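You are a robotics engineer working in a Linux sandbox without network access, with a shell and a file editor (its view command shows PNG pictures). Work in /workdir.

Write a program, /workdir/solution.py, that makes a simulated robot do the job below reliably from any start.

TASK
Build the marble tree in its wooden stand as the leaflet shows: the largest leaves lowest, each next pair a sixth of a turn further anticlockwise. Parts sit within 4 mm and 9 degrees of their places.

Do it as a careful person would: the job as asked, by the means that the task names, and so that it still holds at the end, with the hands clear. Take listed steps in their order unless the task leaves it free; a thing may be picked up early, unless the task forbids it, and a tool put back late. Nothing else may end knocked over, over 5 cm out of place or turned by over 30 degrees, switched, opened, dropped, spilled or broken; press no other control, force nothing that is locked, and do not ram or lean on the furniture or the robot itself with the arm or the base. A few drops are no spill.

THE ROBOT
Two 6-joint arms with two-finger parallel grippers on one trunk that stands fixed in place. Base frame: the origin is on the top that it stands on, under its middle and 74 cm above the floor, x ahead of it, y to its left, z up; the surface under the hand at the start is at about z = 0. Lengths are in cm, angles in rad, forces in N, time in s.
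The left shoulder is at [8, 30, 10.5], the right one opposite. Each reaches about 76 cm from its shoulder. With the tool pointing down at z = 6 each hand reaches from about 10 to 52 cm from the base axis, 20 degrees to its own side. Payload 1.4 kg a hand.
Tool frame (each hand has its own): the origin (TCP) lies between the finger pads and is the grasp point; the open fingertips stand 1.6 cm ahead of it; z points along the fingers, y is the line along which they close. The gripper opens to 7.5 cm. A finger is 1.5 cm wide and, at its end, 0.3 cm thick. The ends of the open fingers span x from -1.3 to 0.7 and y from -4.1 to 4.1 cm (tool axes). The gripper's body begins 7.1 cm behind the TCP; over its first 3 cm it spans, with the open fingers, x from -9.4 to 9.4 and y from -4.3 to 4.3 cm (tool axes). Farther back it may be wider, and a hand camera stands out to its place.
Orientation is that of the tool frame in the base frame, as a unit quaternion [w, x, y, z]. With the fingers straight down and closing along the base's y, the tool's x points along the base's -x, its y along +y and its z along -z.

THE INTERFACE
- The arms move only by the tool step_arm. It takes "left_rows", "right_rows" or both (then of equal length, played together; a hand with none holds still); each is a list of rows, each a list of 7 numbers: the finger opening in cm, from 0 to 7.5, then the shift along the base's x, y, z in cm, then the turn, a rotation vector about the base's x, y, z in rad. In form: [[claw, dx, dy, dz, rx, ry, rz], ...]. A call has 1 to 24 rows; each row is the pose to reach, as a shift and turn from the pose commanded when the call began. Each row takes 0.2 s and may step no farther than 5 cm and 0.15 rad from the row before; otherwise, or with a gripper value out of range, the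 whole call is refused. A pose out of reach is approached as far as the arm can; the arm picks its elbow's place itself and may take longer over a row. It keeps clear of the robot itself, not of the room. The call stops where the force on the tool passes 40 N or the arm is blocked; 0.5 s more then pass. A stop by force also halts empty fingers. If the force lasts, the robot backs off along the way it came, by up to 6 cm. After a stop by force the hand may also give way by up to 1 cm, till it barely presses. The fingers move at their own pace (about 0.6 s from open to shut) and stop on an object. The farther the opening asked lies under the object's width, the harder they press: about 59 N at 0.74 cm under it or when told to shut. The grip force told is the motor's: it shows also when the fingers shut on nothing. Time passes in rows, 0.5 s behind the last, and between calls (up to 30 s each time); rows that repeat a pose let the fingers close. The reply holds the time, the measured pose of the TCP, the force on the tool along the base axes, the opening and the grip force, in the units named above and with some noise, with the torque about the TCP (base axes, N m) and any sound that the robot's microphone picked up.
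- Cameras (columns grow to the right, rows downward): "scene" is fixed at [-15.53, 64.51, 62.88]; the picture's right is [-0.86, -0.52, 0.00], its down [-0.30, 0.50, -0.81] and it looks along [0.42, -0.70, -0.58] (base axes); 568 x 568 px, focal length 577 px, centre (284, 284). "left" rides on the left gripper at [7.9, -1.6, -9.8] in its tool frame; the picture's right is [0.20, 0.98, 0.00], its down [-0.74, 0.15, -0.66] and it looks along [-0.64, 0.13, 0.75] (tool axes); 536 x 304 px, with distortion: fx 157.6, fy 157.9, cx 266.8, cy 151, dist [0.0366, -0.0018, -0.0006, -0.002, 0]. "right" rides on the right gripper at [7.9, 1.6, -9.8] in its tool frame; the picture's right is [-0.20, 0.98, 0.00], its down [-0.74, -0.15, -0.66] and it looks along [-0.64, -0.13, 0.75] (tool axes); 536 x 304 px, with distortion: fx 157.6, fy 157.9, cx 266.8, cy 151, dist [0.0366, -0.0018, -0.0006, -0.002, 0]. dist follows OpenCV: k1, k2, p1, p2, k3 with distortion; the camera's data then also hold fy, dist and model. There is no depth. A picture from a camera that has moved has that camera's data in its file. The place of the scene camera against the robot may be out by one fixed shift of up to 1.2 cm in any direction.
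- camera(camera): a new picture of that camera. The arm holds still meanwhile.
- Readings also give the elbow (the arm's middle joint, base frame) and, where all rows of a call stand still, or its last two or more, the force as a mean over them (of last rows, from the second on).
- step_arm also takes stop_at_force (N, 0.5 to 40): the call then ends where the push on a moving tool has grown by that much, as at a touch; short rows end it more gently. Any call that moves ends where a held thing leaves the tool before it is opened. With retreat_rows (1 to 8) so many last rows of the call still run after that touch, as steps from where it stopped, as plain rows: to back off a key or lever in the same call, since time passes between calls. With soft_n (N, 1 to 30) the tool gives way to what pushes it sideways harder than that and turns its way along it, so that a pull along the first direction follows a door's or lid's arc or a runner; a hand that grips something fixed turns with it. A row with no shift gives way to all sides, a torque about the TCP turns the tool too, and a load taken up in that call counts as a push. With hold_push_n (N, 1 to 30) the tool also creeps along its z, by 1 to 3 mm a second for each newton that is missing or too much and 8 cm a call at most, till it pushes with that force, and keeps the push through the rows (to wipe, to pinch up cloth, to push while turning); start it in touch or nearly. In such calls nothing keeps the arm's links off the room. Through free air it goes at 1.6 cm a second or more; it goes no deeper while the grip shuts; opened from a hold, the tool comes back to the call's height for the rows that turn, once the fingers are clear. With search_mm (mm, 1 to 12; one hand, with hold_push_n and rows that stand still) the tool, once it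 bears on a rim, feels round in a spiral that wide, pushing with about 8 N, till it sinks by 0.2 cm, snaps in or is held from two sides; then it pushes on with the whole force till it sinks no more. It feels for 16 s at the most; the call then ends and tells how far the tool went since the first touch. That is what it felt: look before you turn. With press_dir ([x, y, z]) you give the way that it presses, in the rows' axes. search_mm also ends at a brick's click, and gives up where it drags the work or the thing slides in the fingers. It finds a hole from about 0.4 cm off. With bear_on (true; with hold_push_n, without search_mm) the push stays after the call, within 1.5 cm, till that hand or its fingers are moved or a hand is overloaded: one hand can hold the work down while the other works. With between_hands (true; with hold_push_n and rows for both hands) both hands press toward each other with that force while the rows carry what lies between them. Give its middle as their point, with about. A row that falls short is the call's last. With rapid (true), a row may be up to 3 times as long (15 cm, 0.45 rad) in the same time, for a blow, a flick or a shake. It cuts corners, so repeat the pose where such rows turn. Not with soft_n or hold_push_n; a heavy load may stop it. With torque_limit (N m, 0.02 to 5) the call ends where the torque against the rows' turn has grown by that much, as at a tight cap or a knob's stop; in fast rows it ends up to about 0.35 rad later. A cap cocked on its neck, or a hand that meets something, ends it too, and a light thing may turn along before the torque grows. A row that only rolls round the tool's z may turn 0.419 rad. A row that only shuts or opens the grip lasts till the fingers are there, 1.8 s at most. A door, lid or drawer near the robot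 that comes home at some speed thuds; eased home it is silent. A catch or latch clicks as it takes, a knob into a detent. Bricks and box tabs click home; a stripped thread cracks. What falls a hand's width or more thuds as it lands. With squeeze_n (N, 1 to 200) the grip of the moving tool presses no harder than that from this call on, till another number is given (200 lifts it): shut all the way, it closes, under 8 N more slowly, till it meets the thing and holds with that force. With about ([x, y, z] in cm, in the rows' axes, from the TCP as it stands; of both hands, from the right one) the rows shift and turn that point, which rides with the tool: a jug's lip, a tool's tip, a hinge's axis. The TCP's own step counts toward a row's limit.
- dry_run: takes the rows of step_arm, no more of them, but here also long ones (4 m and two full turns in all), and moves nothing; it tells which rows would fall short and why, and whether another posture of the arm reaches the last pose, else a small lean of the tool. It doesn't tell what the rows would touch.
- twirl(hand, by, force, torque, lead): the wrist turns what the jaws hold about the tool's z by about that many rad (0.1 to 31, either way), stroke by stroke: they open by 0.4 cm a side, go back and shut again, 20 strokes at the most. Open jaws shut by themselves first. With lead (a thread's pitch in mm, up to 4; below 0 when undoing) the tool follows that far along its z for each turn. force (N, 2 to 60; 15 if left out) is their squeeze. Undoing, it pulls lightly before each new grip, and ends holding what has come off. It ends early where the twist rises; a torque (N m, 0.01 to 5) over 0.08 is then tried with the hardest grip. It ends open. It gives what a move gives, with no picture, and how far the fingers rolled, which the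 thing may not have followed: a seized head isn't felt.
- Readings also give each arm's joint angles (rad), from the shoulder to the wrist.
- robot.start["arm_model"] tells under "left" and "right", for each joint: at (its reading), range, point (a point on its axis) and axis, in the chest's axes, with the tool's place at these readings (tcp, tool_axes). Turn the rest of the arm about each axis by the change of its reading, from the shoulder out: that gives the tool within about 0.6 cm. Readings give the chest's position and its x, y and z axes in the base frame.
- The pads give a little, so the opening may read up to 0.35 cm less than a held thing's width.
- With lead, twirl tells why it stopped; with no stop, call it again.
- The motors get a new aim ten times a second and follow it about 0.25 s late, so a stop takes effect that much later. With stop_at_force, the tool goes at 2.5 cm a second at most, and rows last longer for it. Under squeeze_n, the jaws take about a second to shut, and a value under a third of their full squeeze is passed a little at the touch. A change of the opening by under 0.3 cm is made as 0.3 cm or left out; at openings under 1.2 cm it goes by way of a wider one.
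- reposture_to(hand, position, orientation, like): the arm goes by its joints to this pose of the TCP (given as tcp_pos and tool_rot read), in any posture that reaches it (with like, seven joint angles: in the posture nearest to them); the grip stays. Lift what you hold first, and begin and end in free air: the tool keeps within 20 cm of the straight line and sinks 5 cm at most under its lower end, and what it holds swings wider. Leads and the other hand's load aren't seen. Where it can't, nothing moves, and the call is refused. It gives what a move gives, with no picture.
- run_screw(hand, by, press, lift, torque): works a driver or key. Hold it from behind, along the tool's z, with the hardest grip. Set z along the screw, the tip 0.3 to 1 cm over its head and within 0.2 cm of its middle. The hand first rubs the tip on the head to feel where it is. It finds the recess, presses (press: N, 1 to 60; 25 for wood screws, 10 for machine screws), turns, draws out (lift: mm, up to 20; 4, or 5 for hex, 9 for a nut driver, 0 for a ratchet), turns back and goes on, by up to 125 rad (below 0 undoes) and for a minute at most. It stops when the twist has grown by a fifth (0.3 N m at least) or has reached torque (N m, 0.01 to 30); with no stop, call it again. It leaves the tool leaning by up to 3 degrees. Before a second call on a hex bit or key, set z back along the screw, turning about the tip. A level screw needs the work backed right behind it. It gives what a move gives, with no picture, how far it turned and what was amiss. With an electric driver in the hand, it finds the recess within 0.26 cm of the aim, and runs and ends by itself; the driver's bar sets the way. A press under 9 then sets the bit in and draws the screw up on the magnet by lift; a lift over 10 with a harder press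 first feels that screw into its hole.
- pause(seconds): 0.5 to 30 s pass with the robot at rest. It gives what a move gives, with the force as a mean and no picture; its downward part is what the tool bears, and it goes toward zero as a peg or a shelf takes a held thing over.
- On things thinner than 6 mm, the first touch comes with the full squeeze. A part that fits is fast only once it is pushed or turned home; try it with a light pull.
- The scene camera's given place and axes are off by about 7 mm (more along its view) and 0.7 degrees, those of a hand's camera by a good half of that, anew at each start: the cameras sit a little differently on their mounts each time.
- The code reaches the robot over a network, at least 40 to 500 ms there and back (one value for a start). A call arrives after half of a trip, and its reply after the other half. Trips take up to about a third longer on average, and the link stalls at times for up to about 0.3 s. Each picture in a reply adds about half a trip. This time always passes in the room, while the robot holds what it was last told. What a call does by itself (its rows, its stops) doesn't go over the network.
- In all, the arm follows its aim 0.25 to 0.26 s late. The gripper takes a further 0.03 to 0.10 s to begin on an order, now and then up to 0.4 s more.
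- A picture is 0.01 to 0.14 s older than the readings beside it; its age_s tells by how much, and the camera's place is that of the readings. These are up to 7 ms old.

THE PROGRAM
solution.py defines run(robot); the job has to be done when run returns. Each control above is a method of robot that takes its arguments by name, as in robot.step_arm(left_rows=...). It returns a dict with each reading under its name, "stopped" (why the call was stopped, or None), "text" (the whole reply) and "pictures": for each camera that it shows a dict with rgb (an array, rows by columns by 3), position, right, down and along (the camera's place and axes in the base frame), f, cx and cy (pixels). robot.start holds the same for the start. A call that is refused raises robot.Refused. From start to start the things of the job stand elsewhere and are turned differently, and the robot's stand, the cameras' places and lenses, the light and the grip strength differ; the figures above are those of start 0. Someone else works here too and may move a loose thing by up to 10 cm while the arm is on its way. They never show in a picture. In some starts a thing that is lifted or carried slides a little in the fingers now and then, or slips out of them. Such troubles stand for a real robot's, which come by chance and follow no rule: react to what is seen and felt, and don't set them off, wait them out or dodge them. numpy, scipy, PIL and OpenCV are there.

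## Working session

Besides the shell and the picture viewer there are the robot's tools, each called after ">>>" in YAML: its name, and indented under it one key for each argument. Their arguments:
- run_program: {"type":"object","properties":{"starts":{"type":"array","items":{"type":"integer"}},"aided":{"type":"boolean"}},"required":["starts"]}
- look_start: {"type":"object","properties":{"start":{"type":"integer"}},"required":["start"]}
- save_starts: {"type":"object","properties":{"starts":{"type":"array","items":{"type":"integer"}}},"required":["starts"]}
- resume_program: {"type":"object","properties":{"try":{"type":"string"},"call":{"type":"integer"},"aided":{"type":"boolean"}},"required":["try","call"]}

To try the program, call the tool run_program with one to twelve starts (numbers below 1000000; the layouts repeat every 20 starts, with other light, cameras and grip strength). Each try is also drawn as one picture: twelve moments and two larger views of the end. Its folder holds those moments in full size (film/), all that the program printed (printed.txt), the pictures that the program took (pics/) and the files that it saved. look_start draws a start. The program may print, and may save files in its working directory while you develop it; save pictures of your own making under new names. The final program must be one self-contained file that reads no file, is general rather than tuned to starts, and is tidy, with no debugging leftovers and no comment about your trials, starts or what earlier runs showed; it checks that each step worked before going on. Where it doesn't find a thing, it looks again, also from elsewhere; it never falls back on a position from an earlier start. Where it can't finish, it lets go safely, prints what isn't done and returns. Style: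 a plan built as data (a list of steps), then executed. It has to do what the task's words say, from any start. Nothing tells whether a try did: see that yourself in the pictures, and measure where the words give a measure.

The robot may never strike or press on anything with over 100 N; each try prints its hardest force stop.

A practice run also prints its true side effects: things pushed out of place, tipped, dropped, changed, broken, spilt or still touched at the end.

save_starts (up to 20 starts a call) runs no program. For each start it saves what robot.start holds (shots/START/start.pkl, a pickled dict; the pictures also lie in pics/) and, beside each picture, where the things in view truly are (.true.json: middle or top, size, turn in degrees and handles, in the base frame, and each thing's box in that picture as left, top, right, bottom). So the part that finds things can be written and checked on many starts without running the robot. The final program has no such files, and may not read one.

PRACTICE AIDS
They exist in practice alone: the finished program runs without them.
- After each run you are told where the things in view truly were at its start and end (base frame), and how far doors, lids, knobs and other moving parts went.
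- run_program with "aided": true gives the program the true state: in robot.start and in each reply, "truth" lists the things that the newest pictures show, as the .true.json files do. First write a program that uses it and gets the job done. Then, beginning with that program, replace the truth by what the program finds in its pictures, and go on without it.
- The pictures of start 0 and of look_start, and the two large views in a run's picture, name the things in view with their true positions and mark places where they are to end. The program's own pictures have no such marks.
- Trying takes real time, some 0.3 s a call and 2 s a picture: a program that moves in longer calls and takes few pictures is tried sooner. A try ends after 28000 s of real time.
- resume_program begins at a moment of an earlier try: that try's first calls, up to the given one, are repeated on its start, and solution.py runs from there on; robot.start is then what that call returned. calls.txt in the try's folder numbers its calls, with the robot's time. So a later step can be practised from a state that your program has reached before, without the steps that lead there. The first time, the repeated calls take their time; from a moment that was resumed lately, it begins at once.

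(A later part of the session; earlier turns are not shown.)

```bash
cd /workdir; cat src/i_build.py
```

```text
# ---------------------------------------------------------------- building

# Where a hand looks over the table from: (side, bearing toward the middle, distance, height, tilt).
LOOKOUTS = [("left", 25, 21, 18, 10), ("right", 12, 21, 18, 10), ("right", 48, 25, 18, 12),
            ("left", 55, 25, 18, 12), ("left", 22, 31, 19, 16), ("right", 10, 31, 19, 16),
            ("left", -10, 21, 18, 10), ("right", -25, 21, 18, 10), ("left", 30, 15, 14, 2), ("right", 20, 15, 14, 2),
            ("left", -50, 17, 16, 4), ("right", -50, 17, 16, 4), ("left", 55, 35, 20, 22), ("right", 55, 35, 20, 22)]
REST, SHOWING = (-15, 20, 18, 12), (60, 30, 36, 85)
NARROW = 1.5  # The opening of a hand that only looks.
IN_HAND = np.array([0.2, 0.03, 0.2, 0.4 * DEG, 3 * DEG, 2 * DEG])
SEATED = spread(0.025, 0.015, 0.25, 1.0)
AWKWARD = 5.0  # A part whose move to the tree costs more than this is first put somewhere handier.
TRIES = 14

Step = namedtuple("Step", "name action kind turn", defaults=(None, 0.0))


def stands(part):
    return lean_of(part.pose()) < 45 * DEG


def before_grip(part, grip, distance):
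    """The tool's pose that far before a grip: along the part's axis for a true grip, else straight above it."""
    return shift(*distance * (part.pose()[:3, 2] if grip.true else UP)) @ part.pose() @ grip.tool


class Builder:
    def __init__(self, robot):
        self.bench = Bench(robot)
        self.resting = set()
        self.homes = []  # Level places that parts were taken from, with the parts' kinds.
        self.spoilt = []  # Viewpoints that did not serve in this step.

    # Getting about

    def lookout(self, arm, bearing, distance, height, tilt):
        base = arm.kinematics.base
        heading = -np.sign(base[1]) * bearing * DEG
        return aimed(base + rot(UP * heading) @ [distance, 0, height], heading, tilt * DEG)

    def travel(self, arm, goal, opening=None):
        self.resting.discard(arm)
        widest = max(arm.width, opening or 0)
        arm.swing(Room(self.bench, arm).route(goal, widest), opening)

    def rest(self, arm):
        if arm not in self.resting:
            self.travel(arm, self.lookout(arm, *REST))
            self.resting.add(arm)

    def look_from(self, arm, target, bearings, distances, elevations, other_way=()):
        """Take a hand to the best viewpoint that it can get to and that leaves the other hand its way."""
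        other, tried = self.bench.other(arm), list(self.spoilt)
        room = Room(self.bench, arm, sinks=other.command[2, 3] - other_way[-1][2, 3] if other_way else 0)
        for tool in viewpoints(room, target, bearings, distances, elevations, NARROW):
            if len(tried) > len(self.spoilt) + 7:
                break
            if all(apart(tool, earlier)[0] > 4 for earlier in tried):
                tried.append(tool)
                try:
                    self.travel(arm, tool, NARROW)
                except Trouble as trouble:
                    print(f"Trying another viewpoint: {trouble}.")
                    continue
                if not other_way or other.may_go(other_way):
                    return tool
        self.spoilt = []
        raise Trouble("there is no viewpoint")

    # Finding

    def arms_near(self, point):
        return sorted(self.bench.arms, key=lambda arm: np.linalg.norm(arm.kinematics.base - point))

    def peer(self, arm, target, aside, distances, elevations):
        """Look at a point from near by, from about so many degrees beside the arm's own foot."""
        self.rest(self.bench.other(arm))
        ahead = np.arctan2(*(target - arm.kinematics.base)[1::-1]) + aside * DEG
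        self.look_from(arm, target, [(ahead + k * DEG, abs(k) / 30) for k in range(-30, 31, 10)], distances, elevations)
        self.bench.observe(arm)

    def look_out(self, side, *place):
        arm = self.bench.arms[side == "right"]
        tool = self.lookout(arm, *place)
        self.rest(self.bench.other(arm))
        if arm.held or Room(self.bench, arm).gap_at(tool, WIDE_OPEN) < 2.5:
            raise Trouble("a lookout is blocked")
        self.travel(arm, tool, WIDE_OPEN)
        self.bench.observe(arm)

    def survey(self, kinds):
        """Look from one place after another until no part of these kinds is missing."""
        for lookout in LOOKOUTS:
            if any(part.kind in kinds for part in self.bench.missing()):
                with suppress(Trouble):
                    self.look_out(*lookout)

    def look_for(self, part):
        """Look round the place where a part got lost, then all over, till two views in a row agree on how it lies."""
        bench, lookouts = self.bench, list(LOOKOUTS)
        for number, aside in enumerate([0, 40, -40] * 7):
            seen, target = part.found, part.middle()
            with suppress(Trouble):
                if seen or number < 5 or not lookouts:
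                    target[2] = target[2] if seen else 2
                    self.peer(self.arms_near(target)[number // 3 % 2], target, aside, (17, 21, 25), (55, 65, 45))
                else:
                    self.look_out(*lookouts.pop(0))
                place = bench.recognise(bench.views[0], part)
                if place is not None:
                    if seen and part.found and alike(part.kind, place, part.pose(), 0.8, 15 * DEG):
                        return
                    bench.try_place(bench.views[0], part, place, FALLEN)

    def find_parts(self, step):
        for arm in self.bench.arms:
            arm.rise(3)
        self.survey(KIT)
        if not self.bench.stand.found:
            raise Trouble("the stand was not found")

    def study_stand(self, step):
        """Make sure where the tree stands. On the bare stand, measure the peg's turn and choose how the leaves point."""
        bench, stand, scores = self.bench, self.bench.stand, NO_SCORES
        self.survey([STAND])
        stand.found, bare = True, len(bench.tree) == 1
        for aside, distances in ((0, (14, 16, 20, 25)), (-20, (9.5, 11, 13)), (20, (9.5, 11, 13))):
            peg = apply(stand.pose(), STAND_TOP * UP)
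            self.peer(self.arms_near(peg)[0], peg, aside, distances, (45, 55))
            if not bench.sighting(bench.tree, bench.views).good():
                stand.found = False
                bench.estimate.discount(0.1)
                bench.search(bench.views[0])
                raise Trouble("the stand is not where it was seen")
            if not bare:
                return
            scores = bench.find_turn(stand, scores)
        yaw = yaw_of(stand.pose())
        wanted = 90 * DEG if abs(wrap(yaw - 90 * DEG, 60 * DEG)) < 18 * DEG else 0
        stand.turn(wanted - yaw + wrap(yaw - wanted, 60 * DEG))

    # The tree

    def host(self):
        """The part whose peg takes the next one."""
        return [part for part in self.bench.tree if part.colour not in LEAVES][-1]

    def seat_levels(self):
        """How high over the host's foot the next part sits, and how much of the peg stands over that."""
        top = self.bench.tree[-1]
        if top is self.bench.stand:
            return STAND_SEAT, STAND_TOP - STAND_SEAT
        height = TRUNK_BODY + HUB_HEIGHT * (top.colour in LEAVES)
        return height, TRUNK_TOP - height

    def seat(self, turn):
        """The next part's pose for a turn against the stand; the peg's play takes up a little of what it is off."""
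        host = self.host().pose()
        wanted = yaw_of(self.bench.stand.pose()) + turn - yaw_of(host)
        off = wrap(wanted, 60 * DEG)
        return host @ upright(self.seat_levels()[0] * UP, wanted - off + np.clip(off, -1.5 * DEG, 1.5 * DEG))

    def sits(self, part, turn):
        """Whether a part is down on the peg, and leaves with the right turn."""
        off = inv(self.seat(turn)) @ part.pose()
        twist = wrap(yaw_of(part.pose()) - yaw_of(self.bench.stand.pose()) - turn, part.kind.symmetry)
        return (part.found and np.abs(off[:3, 3]).max() < 0.25 and lean_of(off) < 6 * DEG
                and (part.colour not in LEAVES or abs(twist) < 7.5 * DEG))

    def join(self, part, turn):
        """Count a part that sits on the peg as one of the tree."""
        yaw = yaw_of(inv(self.seat(turn)) @ part.pose())
        off = wrap(yaw, part.kind.symmetry)
        part.put(self.seat(turn) @ about(2, yaw - off + np.clip(off, -5 * DEG, 5 * DEG)), SEATED, self.host())
        self.bench.tree.append(part)

    # Choosing a move

    def tree_goals(self, step):
        options = [(0.0, self.seat(turn)) for turn in step.turn + like_turns(step.kind)]
        return Goals(step.kind, options, self.seat_levels()[1] + OVER_PEG, on_tree=True)

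    def righting_goals(self, kind):
        """Poses from which a part drops back onto its foot."""
        places = free_places(self.bench, kind, *kind.tipping * np.array([0.4, 0.7, 0.85, 1]))
        options = [(cost + 2 * (lean_of(place) / kind.tipping) ** 4, place @ about(2, turn)) for turn in rough_turns(kind)
                   for cost, place in places]
        return Goals(kind, options, drop=5.0 if kind.colour in LEAVES else 0.6)

    def stops(self, part, lean):
        """Places to set a part down at: where others have been taken from, and on the bare table."""
        others = [other for other in self.bench.parts if other.in_the_way and other is not part]
        points = cKDTree(np.vstack([apply(other.pose(), other.shape.points) for other in others])[:, :2])
        for home, kind in self.homes if lean == 0 else []:
            if kind.shape.reach > part.shape.reach - 1 and (kind.colour in LEAVES or part.colour not in LEAVES):
                if points.query(apply(home, part.shape.points)[:, :2])[0].min() > 0.8:
                    yield 0.0, home
        yield from free_places(self.bench, part.kind, lean)

    def next_move(self, step, part):
        """Onto the tree for a part that stands, else back onto its foot; first to a handier place where that helps."""
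        bench, kind, lies = self.bench, part.kind, not stands(part)
        goals = self.righting_goals(kind) if lies else self.tree_goals(step)
        move = goals.best(picks_for(bench, bench.arms, part, part.pose(), lies))
        if move and (lies or move.cost < AWKWARD):
            return move
        picks, limit = picks_for(bench, bench.arms, part, part.pose(), True), move.cost - 1 if move else np.inf
        for cost, stop in self.stops(part, kind.leans[1] if lies else 0) if picks else []:
            relay = Goals(kind, [(cost, stop @ about(2, turn)) for turn in rough_turns(kind)], drop=0.5 * lies).best(picks)
            if relay and relay.cost < limit:
                onward = goals.best(picks_for(bench, bench.arms, part, stop, lies))
                if onward and onward.cost < min(limit, np.inf if lies else AWKWARD + 1):
                    return relay
        if not move:
            raise Trouble(f"no hand can take the {kind.name}")
        return move

    def choose(self, step):
        """The part for a step: one that has strayed, else one near a shoulder, which is hard to lift high later."""
        bench, goals = self.bench, self.tree_goals(step)
        parts = [part for part in bench.loose() if part.kind is step.kind]
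        for part in parts:
            if not part.found and (part.strayed or part.in_the_way):
                self.look_for(part)
        if not any(part.found for part in parts):
            self.survey([step.kind])
        if not any(part.found for part in parts):
            raise Trouble(f"the {step.kind.name} was not found")

        def rank(part):
            move = goals.best(picks_for(bench, bench.arms, part, part.pose(), False))
            return not part.strayed, move.cost + 0.15 * np.linalg.norm(
                move.arm.kinematics.base - part.pose()[:3, 3]) if move else np.inf

        return min((part for part in parts if part.found), key=rank)

    # Taking a part and setting it down

    def check_loose(self, arm, part, scores=NO_SCORES):
        """Look at a part that is about to be taken."""
        if not self.bench.observe(arm)[part].good() and not part.found:
            raise Trouble(f"the {part.kind.name} is not where it was seen")
        return self.bench.find_turn(part, scores) if part.kind is TRUNK and stands(part) else scores

    def take(self, part, move):
        """Pick a part up; the move is planned again, for the same arm, when the part has been seen from near by."""
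        arm, kind = move.arm, part.kind
        self.rest(self.bench.other(arm))
        self.travel(arm, shift(z=OVER_PICK) @ part.pose() @ move.grip.tool, move.grip.opening)
        scores = self.check_loose(arm, part)
        move = move.goals.best(picks_for(self.bench, [arm], part, part.pose(), not move.goals.on_tree))
        if not move:
            raise Trouble(f"the {kind.name} is out of that hand's reach")
        over = shift(z=OVER_PICK) @ part.pose() @ move.grip.tool
        if np.max(np.divide(apart(arm.hand.pose(), over), (1.5, 0.2))) > 1 or arm.opening != move.grip.opening:
            self.travel(arm, over, move.grip.opening)
        arm.settle(arm.hand, before_grip(part, move.grip, 1.3), 0.3, 1)
        before = part.pose()
        self.check_loose(arm, part, scores)
        if not alike(kind, before, part.pose(), 1, 20 * DEG):
            raise Trouble(f"the {kind.name} has been moved")
        turned = yaw_of(inv(before) @ part.pose())
        part.turn(wrap(turned, kind.symmetry) - turned)
        home = upright(part.pose()[:3, 3], yaw_of(part.pose()))
        self.grasp(arm, part, move.grip)
        if not part.strayed and move.grip.true:
            self.homes.append((home, kind))
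        arm.rise(OVER_PICK - 1)
        return move

    def grasp(self, arm, part, grip):
        kind, tool = part.kind, part.pose() @ grip.tool
        arm.settle(arm.hand, before_grip(part, grip, 1.3), 0.13, 4)
        arm.glide(arm.hand, [before_grip(part, grip, z) for z in (0.9, 0.5, 0.25, 0)])
        beyond = 0.0
        while beyond < 0.8 and (high := arm.miss(arm.hand, tool)[2]) > 0.12:
            beyond += min(high, 0.35)
            arm.glide(arm.hand, [shift(z=-beyond) @ tool])
        arm.set_fingers(0)
        width = arm.width
        if not -0.35 < width - grip.width < (-0.02 if grip.true else 0.3):
            arm.set_fingers(grip.opening)
            arm.rise(OVER_PICK)
            part.loosen(spread(0.5, 0.03, 1, 10))
            part.found = not part.strayed
            raise Trouble(f"the fingers shut to {width:.2f} cm on the {kind.name}")
        # The fingers centre the part, stand it square between them, and line up a peg's flats.
        pivot = pose(rot(UP * np.arctan2(-grip.tool[0, 1], grip.tool[1, 1])), apply(grip.tool, UP))
        meant = arm.hand.pose() @ inv(grip.tool) @ pivot
        off = inv(meant) @ part.pose() @ pivot
        turn = rotvec(off[:3, :3]) * [0, 1, kind is not TRUNK]
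        part.put(meant @ pose(rot(turn), off[:3, 3] * [1, 0, 1]) @ inv(pivot),
                 IN_HAND * [1, 1, 1, 1, 1, 0.5 if kind is TRUNK else 1], arm.hand, pivot)
        arm.held, arm.grip = part, grip

    def set_down(self, arm, goal):
        """Put the part in the hand down at that pose, and let go of it."""
        part = arm.held
        self.travel(arm, shift(z=OVER_PICK - 1) @ goal @ inv(part.local()))
        arm.settle(part, shift(z=1.0) @ goal, 0.2, 2)
        arm.glide(part, [shift(z=z) @ goal for z in (0.6, 0.3, 0.1, -0.05)])
        arm.held = None
        part.lose()
        if lean_of(goal) < DEG:
            part.put(upright([*part.pose()[:2, 3], goal[2, 3]], yaw_of(part.pose())), spread(0.4, 0.06, 0.7, 5))
            part.found = part.in_the_way = True
        arm.set_fingers(arm.grip.opening + 0.3)
        arm.rise(OVER_PICK)

    def put_back(self):
        """Set what a hand holds down on a free place."""
        arm = self.bench.holder()
        if arm:
            kind = arm.held.kind
            options = [(cost + lean, stop @ about(2, turn)) for lean in kind.leans[:2]
                       for cost, stop in self.stops(arm.held, lean) for turn in rough_turns(kind)]
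            move = Goals(kind, options, drop=0.5).best(pick_in_hand(self.bench, arm))
            if not move:
                raise Trouble(f"there is no place for the {kind.name}")
            self.rest(self.bench.other(arm))
            self.set_down(arm, move.goal)

    def fetch(self, step):
        """Take the part for a step in a true grip; there is nothing to take if it has dropped into its place."""
        for _ in range(5):
            part = self.choose(step)
            if self.sits(part, step.turn):
                return self.join(part, step.turn)
            move = self.take(part, self.next_move(step, part))
            if move.goals.on_tree:
                return
            self.set_down(move.arm, move.goal)
        raise Trouble(f"the {step.kind.name} does not come to stand within reach")

    # Putting it on

    def study_socket(self, arm):
        """Show the underside of the part in the hand to the other hand's camera, to see how its socket is turned."""
        bench, part, other, scores = self.bench, arm.held, self.bench.other(arm), NO_SCORES
        self.rest(other)
        self.travel(arm, self.lookout(arm, *SHOWING))
        for _ in range(2):
            place = part.pose()
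            ahead, upward = np.arctan2(place[1, 2], place[0, 2]), np.arcsin(place[2, 2]) / DEG
            bearings = [(ahead + k * DEG, abs(k) / 40) for k in range(-50, 51, 10)]
            self.spoilt.append(self.look_from(other, place[:3, 3], bearings, (12, 14, 16, 19), -upward + np.array([10, 25, -5])))
            bench.observe(*bench.arms)
            scores = bench.find_turn(part, scores)

    def watch(self, arm):
        """Bring the other hand's camera to where it sees the peg from the side of this hand."""
        heading = np.arctan2(-arm.hand.pose()[0, 1], arm.hand.pose()[1, 1])
        bearings = [(heading + angle, 4 * (1 - side) + 3 * (side < 0.6))
                    for angle, side in zip(ALL_ROUND, np.abs(np.sin(ALL_ROUND))) if side > 0.4]
        peg = apply(self.seat(0), self.seat_levels()[1] * UP)
        drop = arm.held.pose()[2, 3] - self.seat(0)[2, 3] + 1
        way = [shift(*offset) @ arm.command for z in np.linspace(1, -drop, 4)
               for offset in np.c_[ring(1.8, 5), np.full(5, z)]]
        elevations = (20, 30, 40) if self.host() is self.bench.stand else (10, 20, 30, 40)
        way = [tool for tool in way if arm.kinematics.margin(arm.kinematics.angles(tool)) > 0.03]
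        return self.look_from(self.bench.other(arm), peg, bearings, (15, 17, 19, 22, 25, 29), elevations, way)

    def look_at_held(self, arm):
        bench, part = self.bench, arm.held
        bench.observe(*bench.arms)
        for view in bench.views:
            if not bench.sighting([part], [view]).good():
                raise Trouble(f"the {part.kind.name} does not show in the fingers")
        if not bench.sighting(bench.tree[-2:], [bench.views[bench.arms.index(bench.other(arm))]]).good():
            raise Trouble("the tree does not show where it was")

    def line_up(self, arm, turn):
        """Hold the part just over the peg, truly in line with it."""
        part, peg = arm.held, self.seat_levels()[1]
        arm.settle(part, shift(z=peg + 1.0) @ self.seat(turn), 0.3, 1)
        part.loosen(IN_HAND * [1, 0.3, 1, 0.5, 1, 0.1 if part.kind is TRUNK else 1])
        self.look_at_held(arm)
        for _ in range(4):
            arm.settle(part, shift(z=peg + 0.35) @ self.seat(turn), 0.06, 5)
            self.look_at_held(arm)
            if within(arm.miss(part, shift(z=peg + 0.35) @ self.seat(turn)), 0.08):
                return

    def lower(self, arm, turn):
        """Slide the part down the peg, with a little twisting where it catches; tells whether it went home."""
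        part, seat, peg = arm.held, self.seat(turn), self.seat_levels()[1]

        def go(heights, twists=(0,)):
            arm.glide(part, [shift(z=z) @ seat @ about(2, twist * DEG) for z, twist in product(heights, twists)])
            return arm.miss(part, seat)[2]

        height = go(peg - np.array([0, 0.3, 0.6, 0.9, 1.1]))
        for twist in (3, 6):
            if height > peg - 0.6:
                height = go([peg - 1.15], [twist, twist, -twist, -twist, 0])
        if height > peg - 0.6:
            return False
        height = go(np.arange(-0.1, max(height - 0.3, 0), 0.4)[::-1])
        if height > 0.1:
            height = go([-0.5], [0, 3, -3, 0])
        return height < 0.2

    def put_on(self, arm, turn):
        bench, part, peg = self.bench, arm.held, self.seat_levels()[1]
        self.rest(bench.other(arm))
        self.travel(arm, shift(z=peg + OVER_PEG) @ self.seat(turn) @ inv(part.local()))
        self.spoilt.append(self.watch(arm))
        for _ in range(3):
            self.line_up(arm, turn)
            home = self.lower(arm, turn)
            bench.stand.loosen(spread(0.1, 0, 0, 0.7))
            self.host().loosen(spread(0.02, 0, 0.2, 0.7))
            if home:
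                break
            arm.rise(peg + OVER_PEG - arm.miss(part, self.seat(turn))[2])
        else:
            raise Trouble(f"the {part.kind.name} does not go onto the peg")
        place = part.pose()
        arm.held = None
        part.put(place, spread(0.15, 0.15, 1.5, 1.0), self.host())
        arm.set_fingers(part.kind.opening + 0.3)
        arm.rise(peg + OVER_PEG)
        if not (bench.observe(*bench.arms)[part].good() and self.sits(part, turn)):
            part.put(part.pose(), spread(0.2, 0.2, 2, 3))
            part.strayed = True
            self.look_for(part)
        if not self.sits(part, turn):
            raise Trouble(f"the {part.kind.name} does not sit right")
        self.join(part, turn)

    # The steps

    def add(self, step):
        bench = self.bench
        if not bench.stand.found:
            self.start_afresh(step)
        if not (bench.holder() and bench.holder().grip.true):
            self.put_back()
            self.fetch(step)
        arm = bench.holder()
        if arm:
            if step.kind is BUD:
                self.study_socket(arm)
            move = self.tree_goals(step).best(pick_in_hand(bench, arm))
            if not move:
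                self.put_back()
                raise Trouble("this grip does not reach the tree")
            self.put_on(arm, step.turn + like_turns(step.kind)[move.number])

    def clear_hands(self, step):
        self.put_back()
        for arm in self.bench.arms:
            self.rest(arm)

    def start_afresh(self, step):
        self.put_back()
        self.study_stand(step)

    def perform(self, step):
        """Try a step till it has worked; every fourth try to add a part begins afresh."""
        self.spoilt = []
        for attempt in range(1, TRIES + 1):
            try:
                if step.kind and attempt % 4 == 0:
                    self.start_afresh(step)
                step.action(self, step)
                return True
            except Trouble as trouble:
                print(f"Trouble: {trouble}.")
        return False


PLAN = [Step("find the parts", Builder.find_parts), Step("measure the stand", Builder.study_stand)]
for storey, leaf_colour in enumerate(LEAVES):
    PLAN += [Step(f"put on trunk piece {storey + 1}", Builder.add, TRUNK),
             Step(f"put on the {leaf_colour} leaves", Builder.add, LEAF[leaf_colour], storey * 60 * DEG)]
PLAN += [Step("put on the bud", Builder.add, BUD), Step("clear the hands", Builder.clear_hands)]


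def run(robot):
    builder = Builder(robot)
    for number, step in enumerate(PLAN):
        if not builder.perform(step):
            builder.perform(PLAN[-1])
            print("Not done:", ", ".join(step.name for step in PLAN[number:]))
            return
    print("Done: the marble tree is built.")
```

```bash
cd /workdir; cat src/a2_const.py src/g_bench.py
```

```text
# ---------------------------------------------------------------- the kit (cm)

LEAVES = ["purple", "blue", "green", "yellow", "orange", "red"]  # largest first
HUB, HUB_HEIGHT, HOLE = 1.4, 1.2, 1.25
PEG, CHAMFER, CHAMFER_IN = 1.2, 0.2, 0.11
TRUNK_BODY, TRUNK_TOP = 1.4, 3.7
STAND_RADIUS, STAND_INNER, STAND_RIM, STAND_FLOOR = 9.57, 9.1, 2.45, 1.2
STAND_SEAT, STAND_TOP = 1.6, 2.7
WING_PLATE, WING_WALL = 0.28, 1.0
LARGEST_WING = [(0.9, 1.3), (1.95, 1.6), (3.9, 2.18), (4.7, 2.35), (5.5, 2.33), (6.25, 2.0), (7.0, 1.25), (7.72, 0)]
SMALLEST_WING = [(0.9, 1.15), (1.95, 1.3), (2.6, 1.39), (3.05, 1.42), (3.45, 1.35), (3.9, 1.1), (4.3, 0.6), (4.72, 0)]
BUD_PROFILE = [(1.4, 0), (1.42, 1.4), (1.67, 2.0), (1.55, 2.55), (1.1, 3.15), (0.6, 3.7), (0.15, 4.1)]
TRAY_FLOOR, TRAY_RIM = 0.4, 1.0
FINGER_BACK, FINGER_END = 0.7, 1.6
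FINGER_SECTIONS = [(-5.3, -9.6, 2.5, 2.0), (-3.2, -5.4, 1.5, 0.8), (-1.35, -3.5, 0.68, 0.1), (1.6, -0.55, 0.16, 0.1)]

# Colour: (hue, its tolerance, least and greatest saturation).
COLOURS = {
    "purple": (284, 34, 0.17, 1.1), "blue": (220, 20, 0.26, 1.1), "green": (126, 34, 0.26, 1.1),
    "yellow": (49, 9, 0.5, 1.1), "orange": (22, 10, 0.55, 1.1), "red": (2, 13, 0.37, 1.1),
    "wood": (40, 14, 0.1, 0.44), "table": (34, 12, 0.3, 0.72),
}
# Weak colours take on what is near them, so each is told by three limits. A limit weighs a pixel's redness,
# blueness and brightness (logarithms), then how these stand out from its surroundings, and adds a constant.
WEAK_COLOURS = {
    "brown": [(-25, -8, -4.8, -13, -11, 4, 10.5), (23, 11, -8.3, 29, 5, -13.5, 0.2), (5.7, -6.5, 2, 31, 1, 0, -1.3)],
    "pink": [(14, 20, 0, 23, 19, 0, -4), (11, -24, 1, 32, -23, 6, 2.4), (-15, 20, 0, -10, 9, 2, 10)],
}


# ---------------------------------------------------------------- finding the parts and keeping track of them

# A kind of part. It looks the same after a turn by its symmetry. The fingers take it at that width, with that
# opening, with their tips at that level over its foot, and from these headings. After a fall it may lie at these
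# leans, can be taken at these holds (x, z, width), and drops back onto its foot from a lean up to its tipping one.
Kind = namedtuple("Kind", "name shape colour symmetry width opening level headings leans holds tipping",
                  defaults=[None] * 7)
ALL_ROUND = np.arange(0, 360, 15) * DEG
STAND = Kind("stand", stand_shape(), "wood", 60 * DEG)
TRUNK = Kind("trunk piece", trunk_shape(), "brown", 60 * DEG, PEG, 3.0, 1.95, np.arange(30, 360, 60) * DEG,
             np.array([0, 108]) * DEG, [(0, 0.7, 2 * HUB), (0, 2.2, PEG)], 36 * DEG)
BUD = Kind("bud", bud_shape(), "pink", 60 * DEG, 3.3, 5.0, 1.1, ALL_ROUND,
           np.array([0, 82, 125]) * DEG, [(0, 2.0, 3.3)], 26 * DEG)


def leaf_kind(colour):
    shape = leaf_shape(colour)
    x, y = np.abs(shape.footprint[shape.footprint[:, 1].argmax()])
    return Kind(f"{colour} leaf pair", shape, colour, 180 * DEG, 2 * HUB, 3.8, 0.42, ALL_ROUND,
                np.array([0, 180, 25, 155]) * DEG, [(x, 0.25, 2 * y)], 60 * DEG)


LEAF = {colour: leaf_kind(colour) for colour in LEAVES}
KIT = [STAND, *LEAF.values(), BUD] + [TRUNK] * len(LEAVES)

CELL = 0.25
GRID = np.stack(np.meshgrid(np.arange(6, 48, CELL), np.arange(-60, 60, CELL), indexing="ij"), -1)
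HEX_TURNS = np.arange(-30, 30, 2) * DEG
NO_SCORES = np.zeros(len(HEX_TURNS))
NUDGES = np.array(list(product(range(-8, 9, 2), repeat=2)))
FALLEN = spread(0.7, 0.7, 10, 10)


def resting(shape, spot, heading, lean):
    """The pose of a part that leans toward that heading, with its middle over a spot and its lowest point level with it."""
    turned = about(2, heading) @ about(1, lean)
    return shift(*(spot - np.r_[apply(turned, shape.middle)[:2], apply(turned, shape.points)[:, 2].min()])) @ turned


def chart(view, mask, height):
    """A mask of a view laid onto a level, as if seen from above."""
    points = np.dstack([GRID, np.full(GRID.shape[:2], height)])
    pixels, sight = view.project(points), view.camera.pose()[:3, 3] - points
    usable = view.inside(pixels) & (np.linalg.norm(sight, axis=2) < min(48, sight[0, 0, 2] / 0.35))
    return sample(mask, pixels) * usable


def cells_of(points):
    return np.clip(((points[:, :2] - GRID[0, 0]) / CELL).round().astype(np.int32), 0, np.array(GRID.shape[:2]) - 1)


def stamp(shape, yaw, swell=0.0):
    """A part's footprint in the chart's cells."""
    middle = int((shape.reach + 3) / CELL)
    canvas = np.ones((2 * middle + 1,) * 2, np.uint8)
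    corners = shape.footprint @ rot(UP * yaw)[:2, :2].T / CELL + middle
    cv2.fillPoly(canvas, [corners[:, ::-1].round().astype(np.int32)], 0)
    return (cv2.distanceTransform(canvas, cv2.DIST_L2, 3) * CELL <= swell).astype(np.float32)


def cover(cells, stamped):
    return cv2.filter2D(cells, -1, stamped / stamped.sum(), borderType=cv2.BORDER_CONSTANT)


def likely_places(cells, kind, count):
    """Where a chart has a patch of that part's size: points with their yaws."""
    if cells.sum() * CELL ** 2 < 2:
        return
    yaws = np.arange(0, 180, 10) * DEG if kind.colour in LEAVES else [0.0]
    scores = np.array([cover(cells, stamp(kind.shape, yaw))
                       - cover(cells, stamp(kind.shape, yaw, 2.0) - stamp(kind.shape, yaw, 0.8)) for yaw in yaws])
    for _ in range(count):
        turn, i, j = np.unravel_index(scores.argmax(), scores.shape)
        if scores[turn, i, j] < 0.25:
            return
        yield GRID[i, j], yaws[turn]
        scores[:, np.linalg.norm(GRID - GRID[i, j], axis=2) < 2.5] = 0


def alike(kind, a, b, distance, angle):
    """Whether a part lies much the same in two poses."""
    middles = apply(a, kind.shape.middle) - apply(b, kind.shape.middle)
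    along = abs(a[:3, 0] @ b[:3, 0]) if kind.colour in LEAVES else 1
    return np.linalg.norm(middles) < distance and min(a[:3, 2] @ b[:3, 2], along) > np.cos(angle)


class Bench:
    """The arms, the parts, and the tree as far as it is built."""

    def __init__(self, robot):
        self.estimate = Estimate()
        self.arms = [Arm(robot, side, self.estimate) for side in ("left", "right")]
        self.parts = [Part(self.estimate, kind.shape, kind.colour, kind) for kind in KIT]
        self.stand = self.parts[0]
        self.tree, self.views = [self.stand], []
        self.sides = np.array([-34.5, 34.5])  # How far to the right and to the left parts have been seen.
        self.bare = np.zeros(GRID.shape[:2])  # How many more views show the bare table at a cell than something else.

    def other(self, arm):
        return self.arms[1 - self.arms.index(arm)]

    def holder(self):
        return next((arm for arm in self.arms if arm.held), None)

    def scenery(self):
        return [part for part in self.parts if part.found] + [finger for arm in self.arms for finger in arm.fingers]

    def loose(self):
        return [part for part in self.parts if part not in self.tree + [arm.held for arm in self.arms]]

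    def missing(self):
        return [part for part in [self.stand] + self.loose() if not part.found]

    def from_stand(self, points):
        return np.linalg.norm(points[..., :2] - self.stand.pose()[:2, 3], axis=-1)

    def observe(self, *arms):
        """Look with these hands' cameras and bring all places up to date; tells how well each part showed."""
        self.views = views = [arm.look() for arm in arms]
        saved, parts = self.estimate.save(), self.scenery()
        chief = [part for arm in self.arms for part in (arm.held, *arm.fingers)] + self.tree[-2:]
        aside = [part for part in self.tree + self.loose() if part not in chief and any(arm.held for arm in arms)]
        sightings = self.estimate.fit(views, parts, aside=aside)
        astray = [part for part in parts if sightings[part].bad()]
        if astray:
            self.estimate.restore(saved)
            sightings.update(self.estimate.fit(views, [part for part in parts if part not in astray], parts, aside=aside))
        for part in astray:
            if part in self.loose() and self.sighting([part], [view for view in views if view.commands(part)]).bad():
                part.found = False
        for view in views:
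            sightings.update(self.search(view))
            if len(views) == 1:
                self.bare += chart(view, 2 * view.mask("table") + view.mask("dark") - 1, 0)
        return defaultdict(lambda: UNSEEN, sightings)

    def sighting(self, parts, views):
        """How well some views show these parts, all taken together."""
        outlines = [Outline(view, part, self.scenery()) for view in views for part in parts]
        return Sighting(*sum((outline.agreement() for outline in outlines), np.zeros(2)))

    def search(self, view):
        """Look in a view for the missing parts, standing on the table or in a tray."""
        sightings = {}
        for kind in {part.kind.name: part.kind for part in self.missing()[::-1]}.values():  # The stand is the least distinct.
            cells = chart(view, view.mask(kind.colour), 2.0 if kind is STAND else 1.1)
            for spot, yaw in likely_places(cells, kind, 10 if kind is TRUNK else 2):
                wanted = [part for part in self.missing() if part.kind is kind]
                taken = any(np.linalg.norm(spot - part.pose()[:2, 3]) < (STAND_RADIUS if part is self.stand else 2.4)
                            for part in [self.stand] + self.loose() if part.found)
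                if not wanted or taken:
                    continue
                part = min(wanted, key=lambda part: np.linalg.norm(spot - part.pose()[:2, 3]))
                if kind is STAND:
                    place, doubt = upright([*spot, 0], yaw_of(part.pose())), spread(0.8, 0.03, 0.2, 1)
                else:
                    around = (kind.shape.footprint + 1.4 * unit(kind.shape.footprint)) @ np.eye(2, 3)
                    on_table = sample(view.mask("table"), view.project(apply(upright([*spot, 0], yaw), around))).mean() > 0.5
                    place, doubt = upright([*spot, 0 if on_table else TRAY_FLOOR], yaw), spread(0.7, 0.06, 0.7, 8)
                sightings[part] = self.try_place(view, part, place, doubt)
                if part.found:
                    across = np.r_[self.sides, apply(part.pose(), part.shape.points)[:, 1]]
                    self.sides = np.array([across.min(), across.max()])
        return sightings

    def bookmark(self, part):
        """A function that takes back whatever is learnt from now on about a part, and through it."""
        saved, state = self.estimate.save(), dict(vars(part))
        return lambda: (self.estimate.restore(saved), vars(part).update(state))

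    def try_place(self, view, part, place, doubt):
        """Take a part to be near that pose if the view bears it out, and if no other one is known to be there."""
        undo = self.bookmark(part)
        part.put(place, doubt, pivot=shift(*part.shape.middle))
        sighting = self.estimate.fit([view], [part], self.scenery())[part]
        twins = [other for other in self.parts if other.found and other.kind is part.kind and other is not part]
        if sighting.good(0.55 if part is self.stand else 0.68) and all(
                np.linalg.norm(other.middle() - part.middle()) > 1.9 for other in twins):
            part.found = part.in_the_way = True
            self.estimate.free(part.index[:2], doubt[:2])
            return sighting
        undo()
        return UNSEEN

    def guesses(self, view, part):
        """Poses in which a fallen part might lie: on the table, in the dish or on the tree."""
        kind, eye = part.kind, view.camera.pose()[:3, 3]
        levels = [(0.2, STAND_INNER - 1, np.inf), (STAND_FLOOR, 0, STAND_RADIUS + 2)]
        levels += [(z, 0, STAND_INNER - 1) for z in np.arange(2.5, self.tree[-1].pose()[2, 3] + 3, 1.3)]
        if part.found:
            yield part.pose()
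        for level, nearest, farthest in levels:
            cells, away = chart(view, view.mask(kind.colour), level + 0.9), self.from_stand(GRID)
            cells *= (away > nearest - kind.shape.reach) & (away < farthest + kind.shape.reach)
            for other in self.parts:
                if other.found and other.kind is kind and other is not part:
                    index, back = np.nonzero(cells > 0.05), inv(other.pose())
                    points = apply(back, np.c_[GRID[index], np.full(len(index[0]), level + 0.9)])
                    cells[index] *= ~other.shape.hides(apply(back, eye), points, 3, 0.2)
            for spot, yaw in likely_places(cells, kind, 5 if level < 2 else 2):
                if nearest <= self.from_stand(spot) <= farthest:
                    headings = yaw + np.array([0, np.pi]) if kind.colour in LEAVES else ALL_ROUND[::2]
                    for lean, heading in product(kind.leans, headings):
                        yield resting(kind.shape, np.r_[spot, level], heading, lean)

    def recognise(self, view, part):
        """The pose in which a fallen part fits a view best, or None."""
        undo, rated, tried, results = self.bookmark(part), [], [], [(0.0, None)]
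        for guess in list(self.guesses(view, part)):
            part.put(guess, np.ones(6))
            outline = Outline(view, part, self.scenery())
            rated += [(outline.scores(index, NUDGES).max() * length ** 0.2, guess) for index, length in outline.patches()]
        for _, guess in sorted(rated, key=lambda pair: -pair[0]):
            undo()
            if len(tried) < 10 and not any(alike(part.kind, guess, earlier, 1.0, 20 * DEG) for earlier in tried):
                tried.append(guess)
                if self.try_place(view, part, guess, FALLEN).good():
                    results.append((Outline(view, part, self.scenery()).sharpness(), part.pose()))
        undo()
        return max(results, key=lambda pair: pair[0])[1]

    def hex_scores(self, part):
        """How well the latest views would show a part after each of the HEX_TURNS."""
        scores = []
        for turn in HEX_TURNS:
            part.turn(turn)
            scores.append(sum(Outline(view, part, self.scenery()).sharpness() for view in self.views))
            part.turn(-turn)
        return np.array(scores)

    def find_turn(self, part, earlier=NO_SCORES):
        """Give a part the turn that its peg or socket shows, now and by earlier scores; returns the new scores."""
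        for _ in range(2):
            scores = earlier + self.hex_scores(part)
            best = sum(weight * np.roll(scores, k) for k, weight in enumerate((1, 2, 3, 2, 1), -2)).argmax()
            part.turn(HEX_TURNS[best])
            earlier, scores = np.roll([earlier, scores], len(HEX_TURNS) // 2 - best, axis=1)
            part.loosen(spread(0.05, 0, 0, 1.5))
            self.estimate.fit(self.views, [part], self.scenery(), search=False)
        return scores

    def clearances(self):
        """How far each cell lies from anything but the bare table."""
        free = cv2.medianBlur((self.bare > 0).astype(np.uint8), 5)
        free[[0, -1]] = 0
        for part in [self.stand] + self.loose():
            if part.in_the_way:
                cv2.fillConvexPoly(free, cv2.convexHull(np.fliplr(cells_of(apply(part.pose(), part.shape.points))).copy()), 0)
        return cv2.distanceTransform(free, cv2.DIST_L2, 3) * CELL
```

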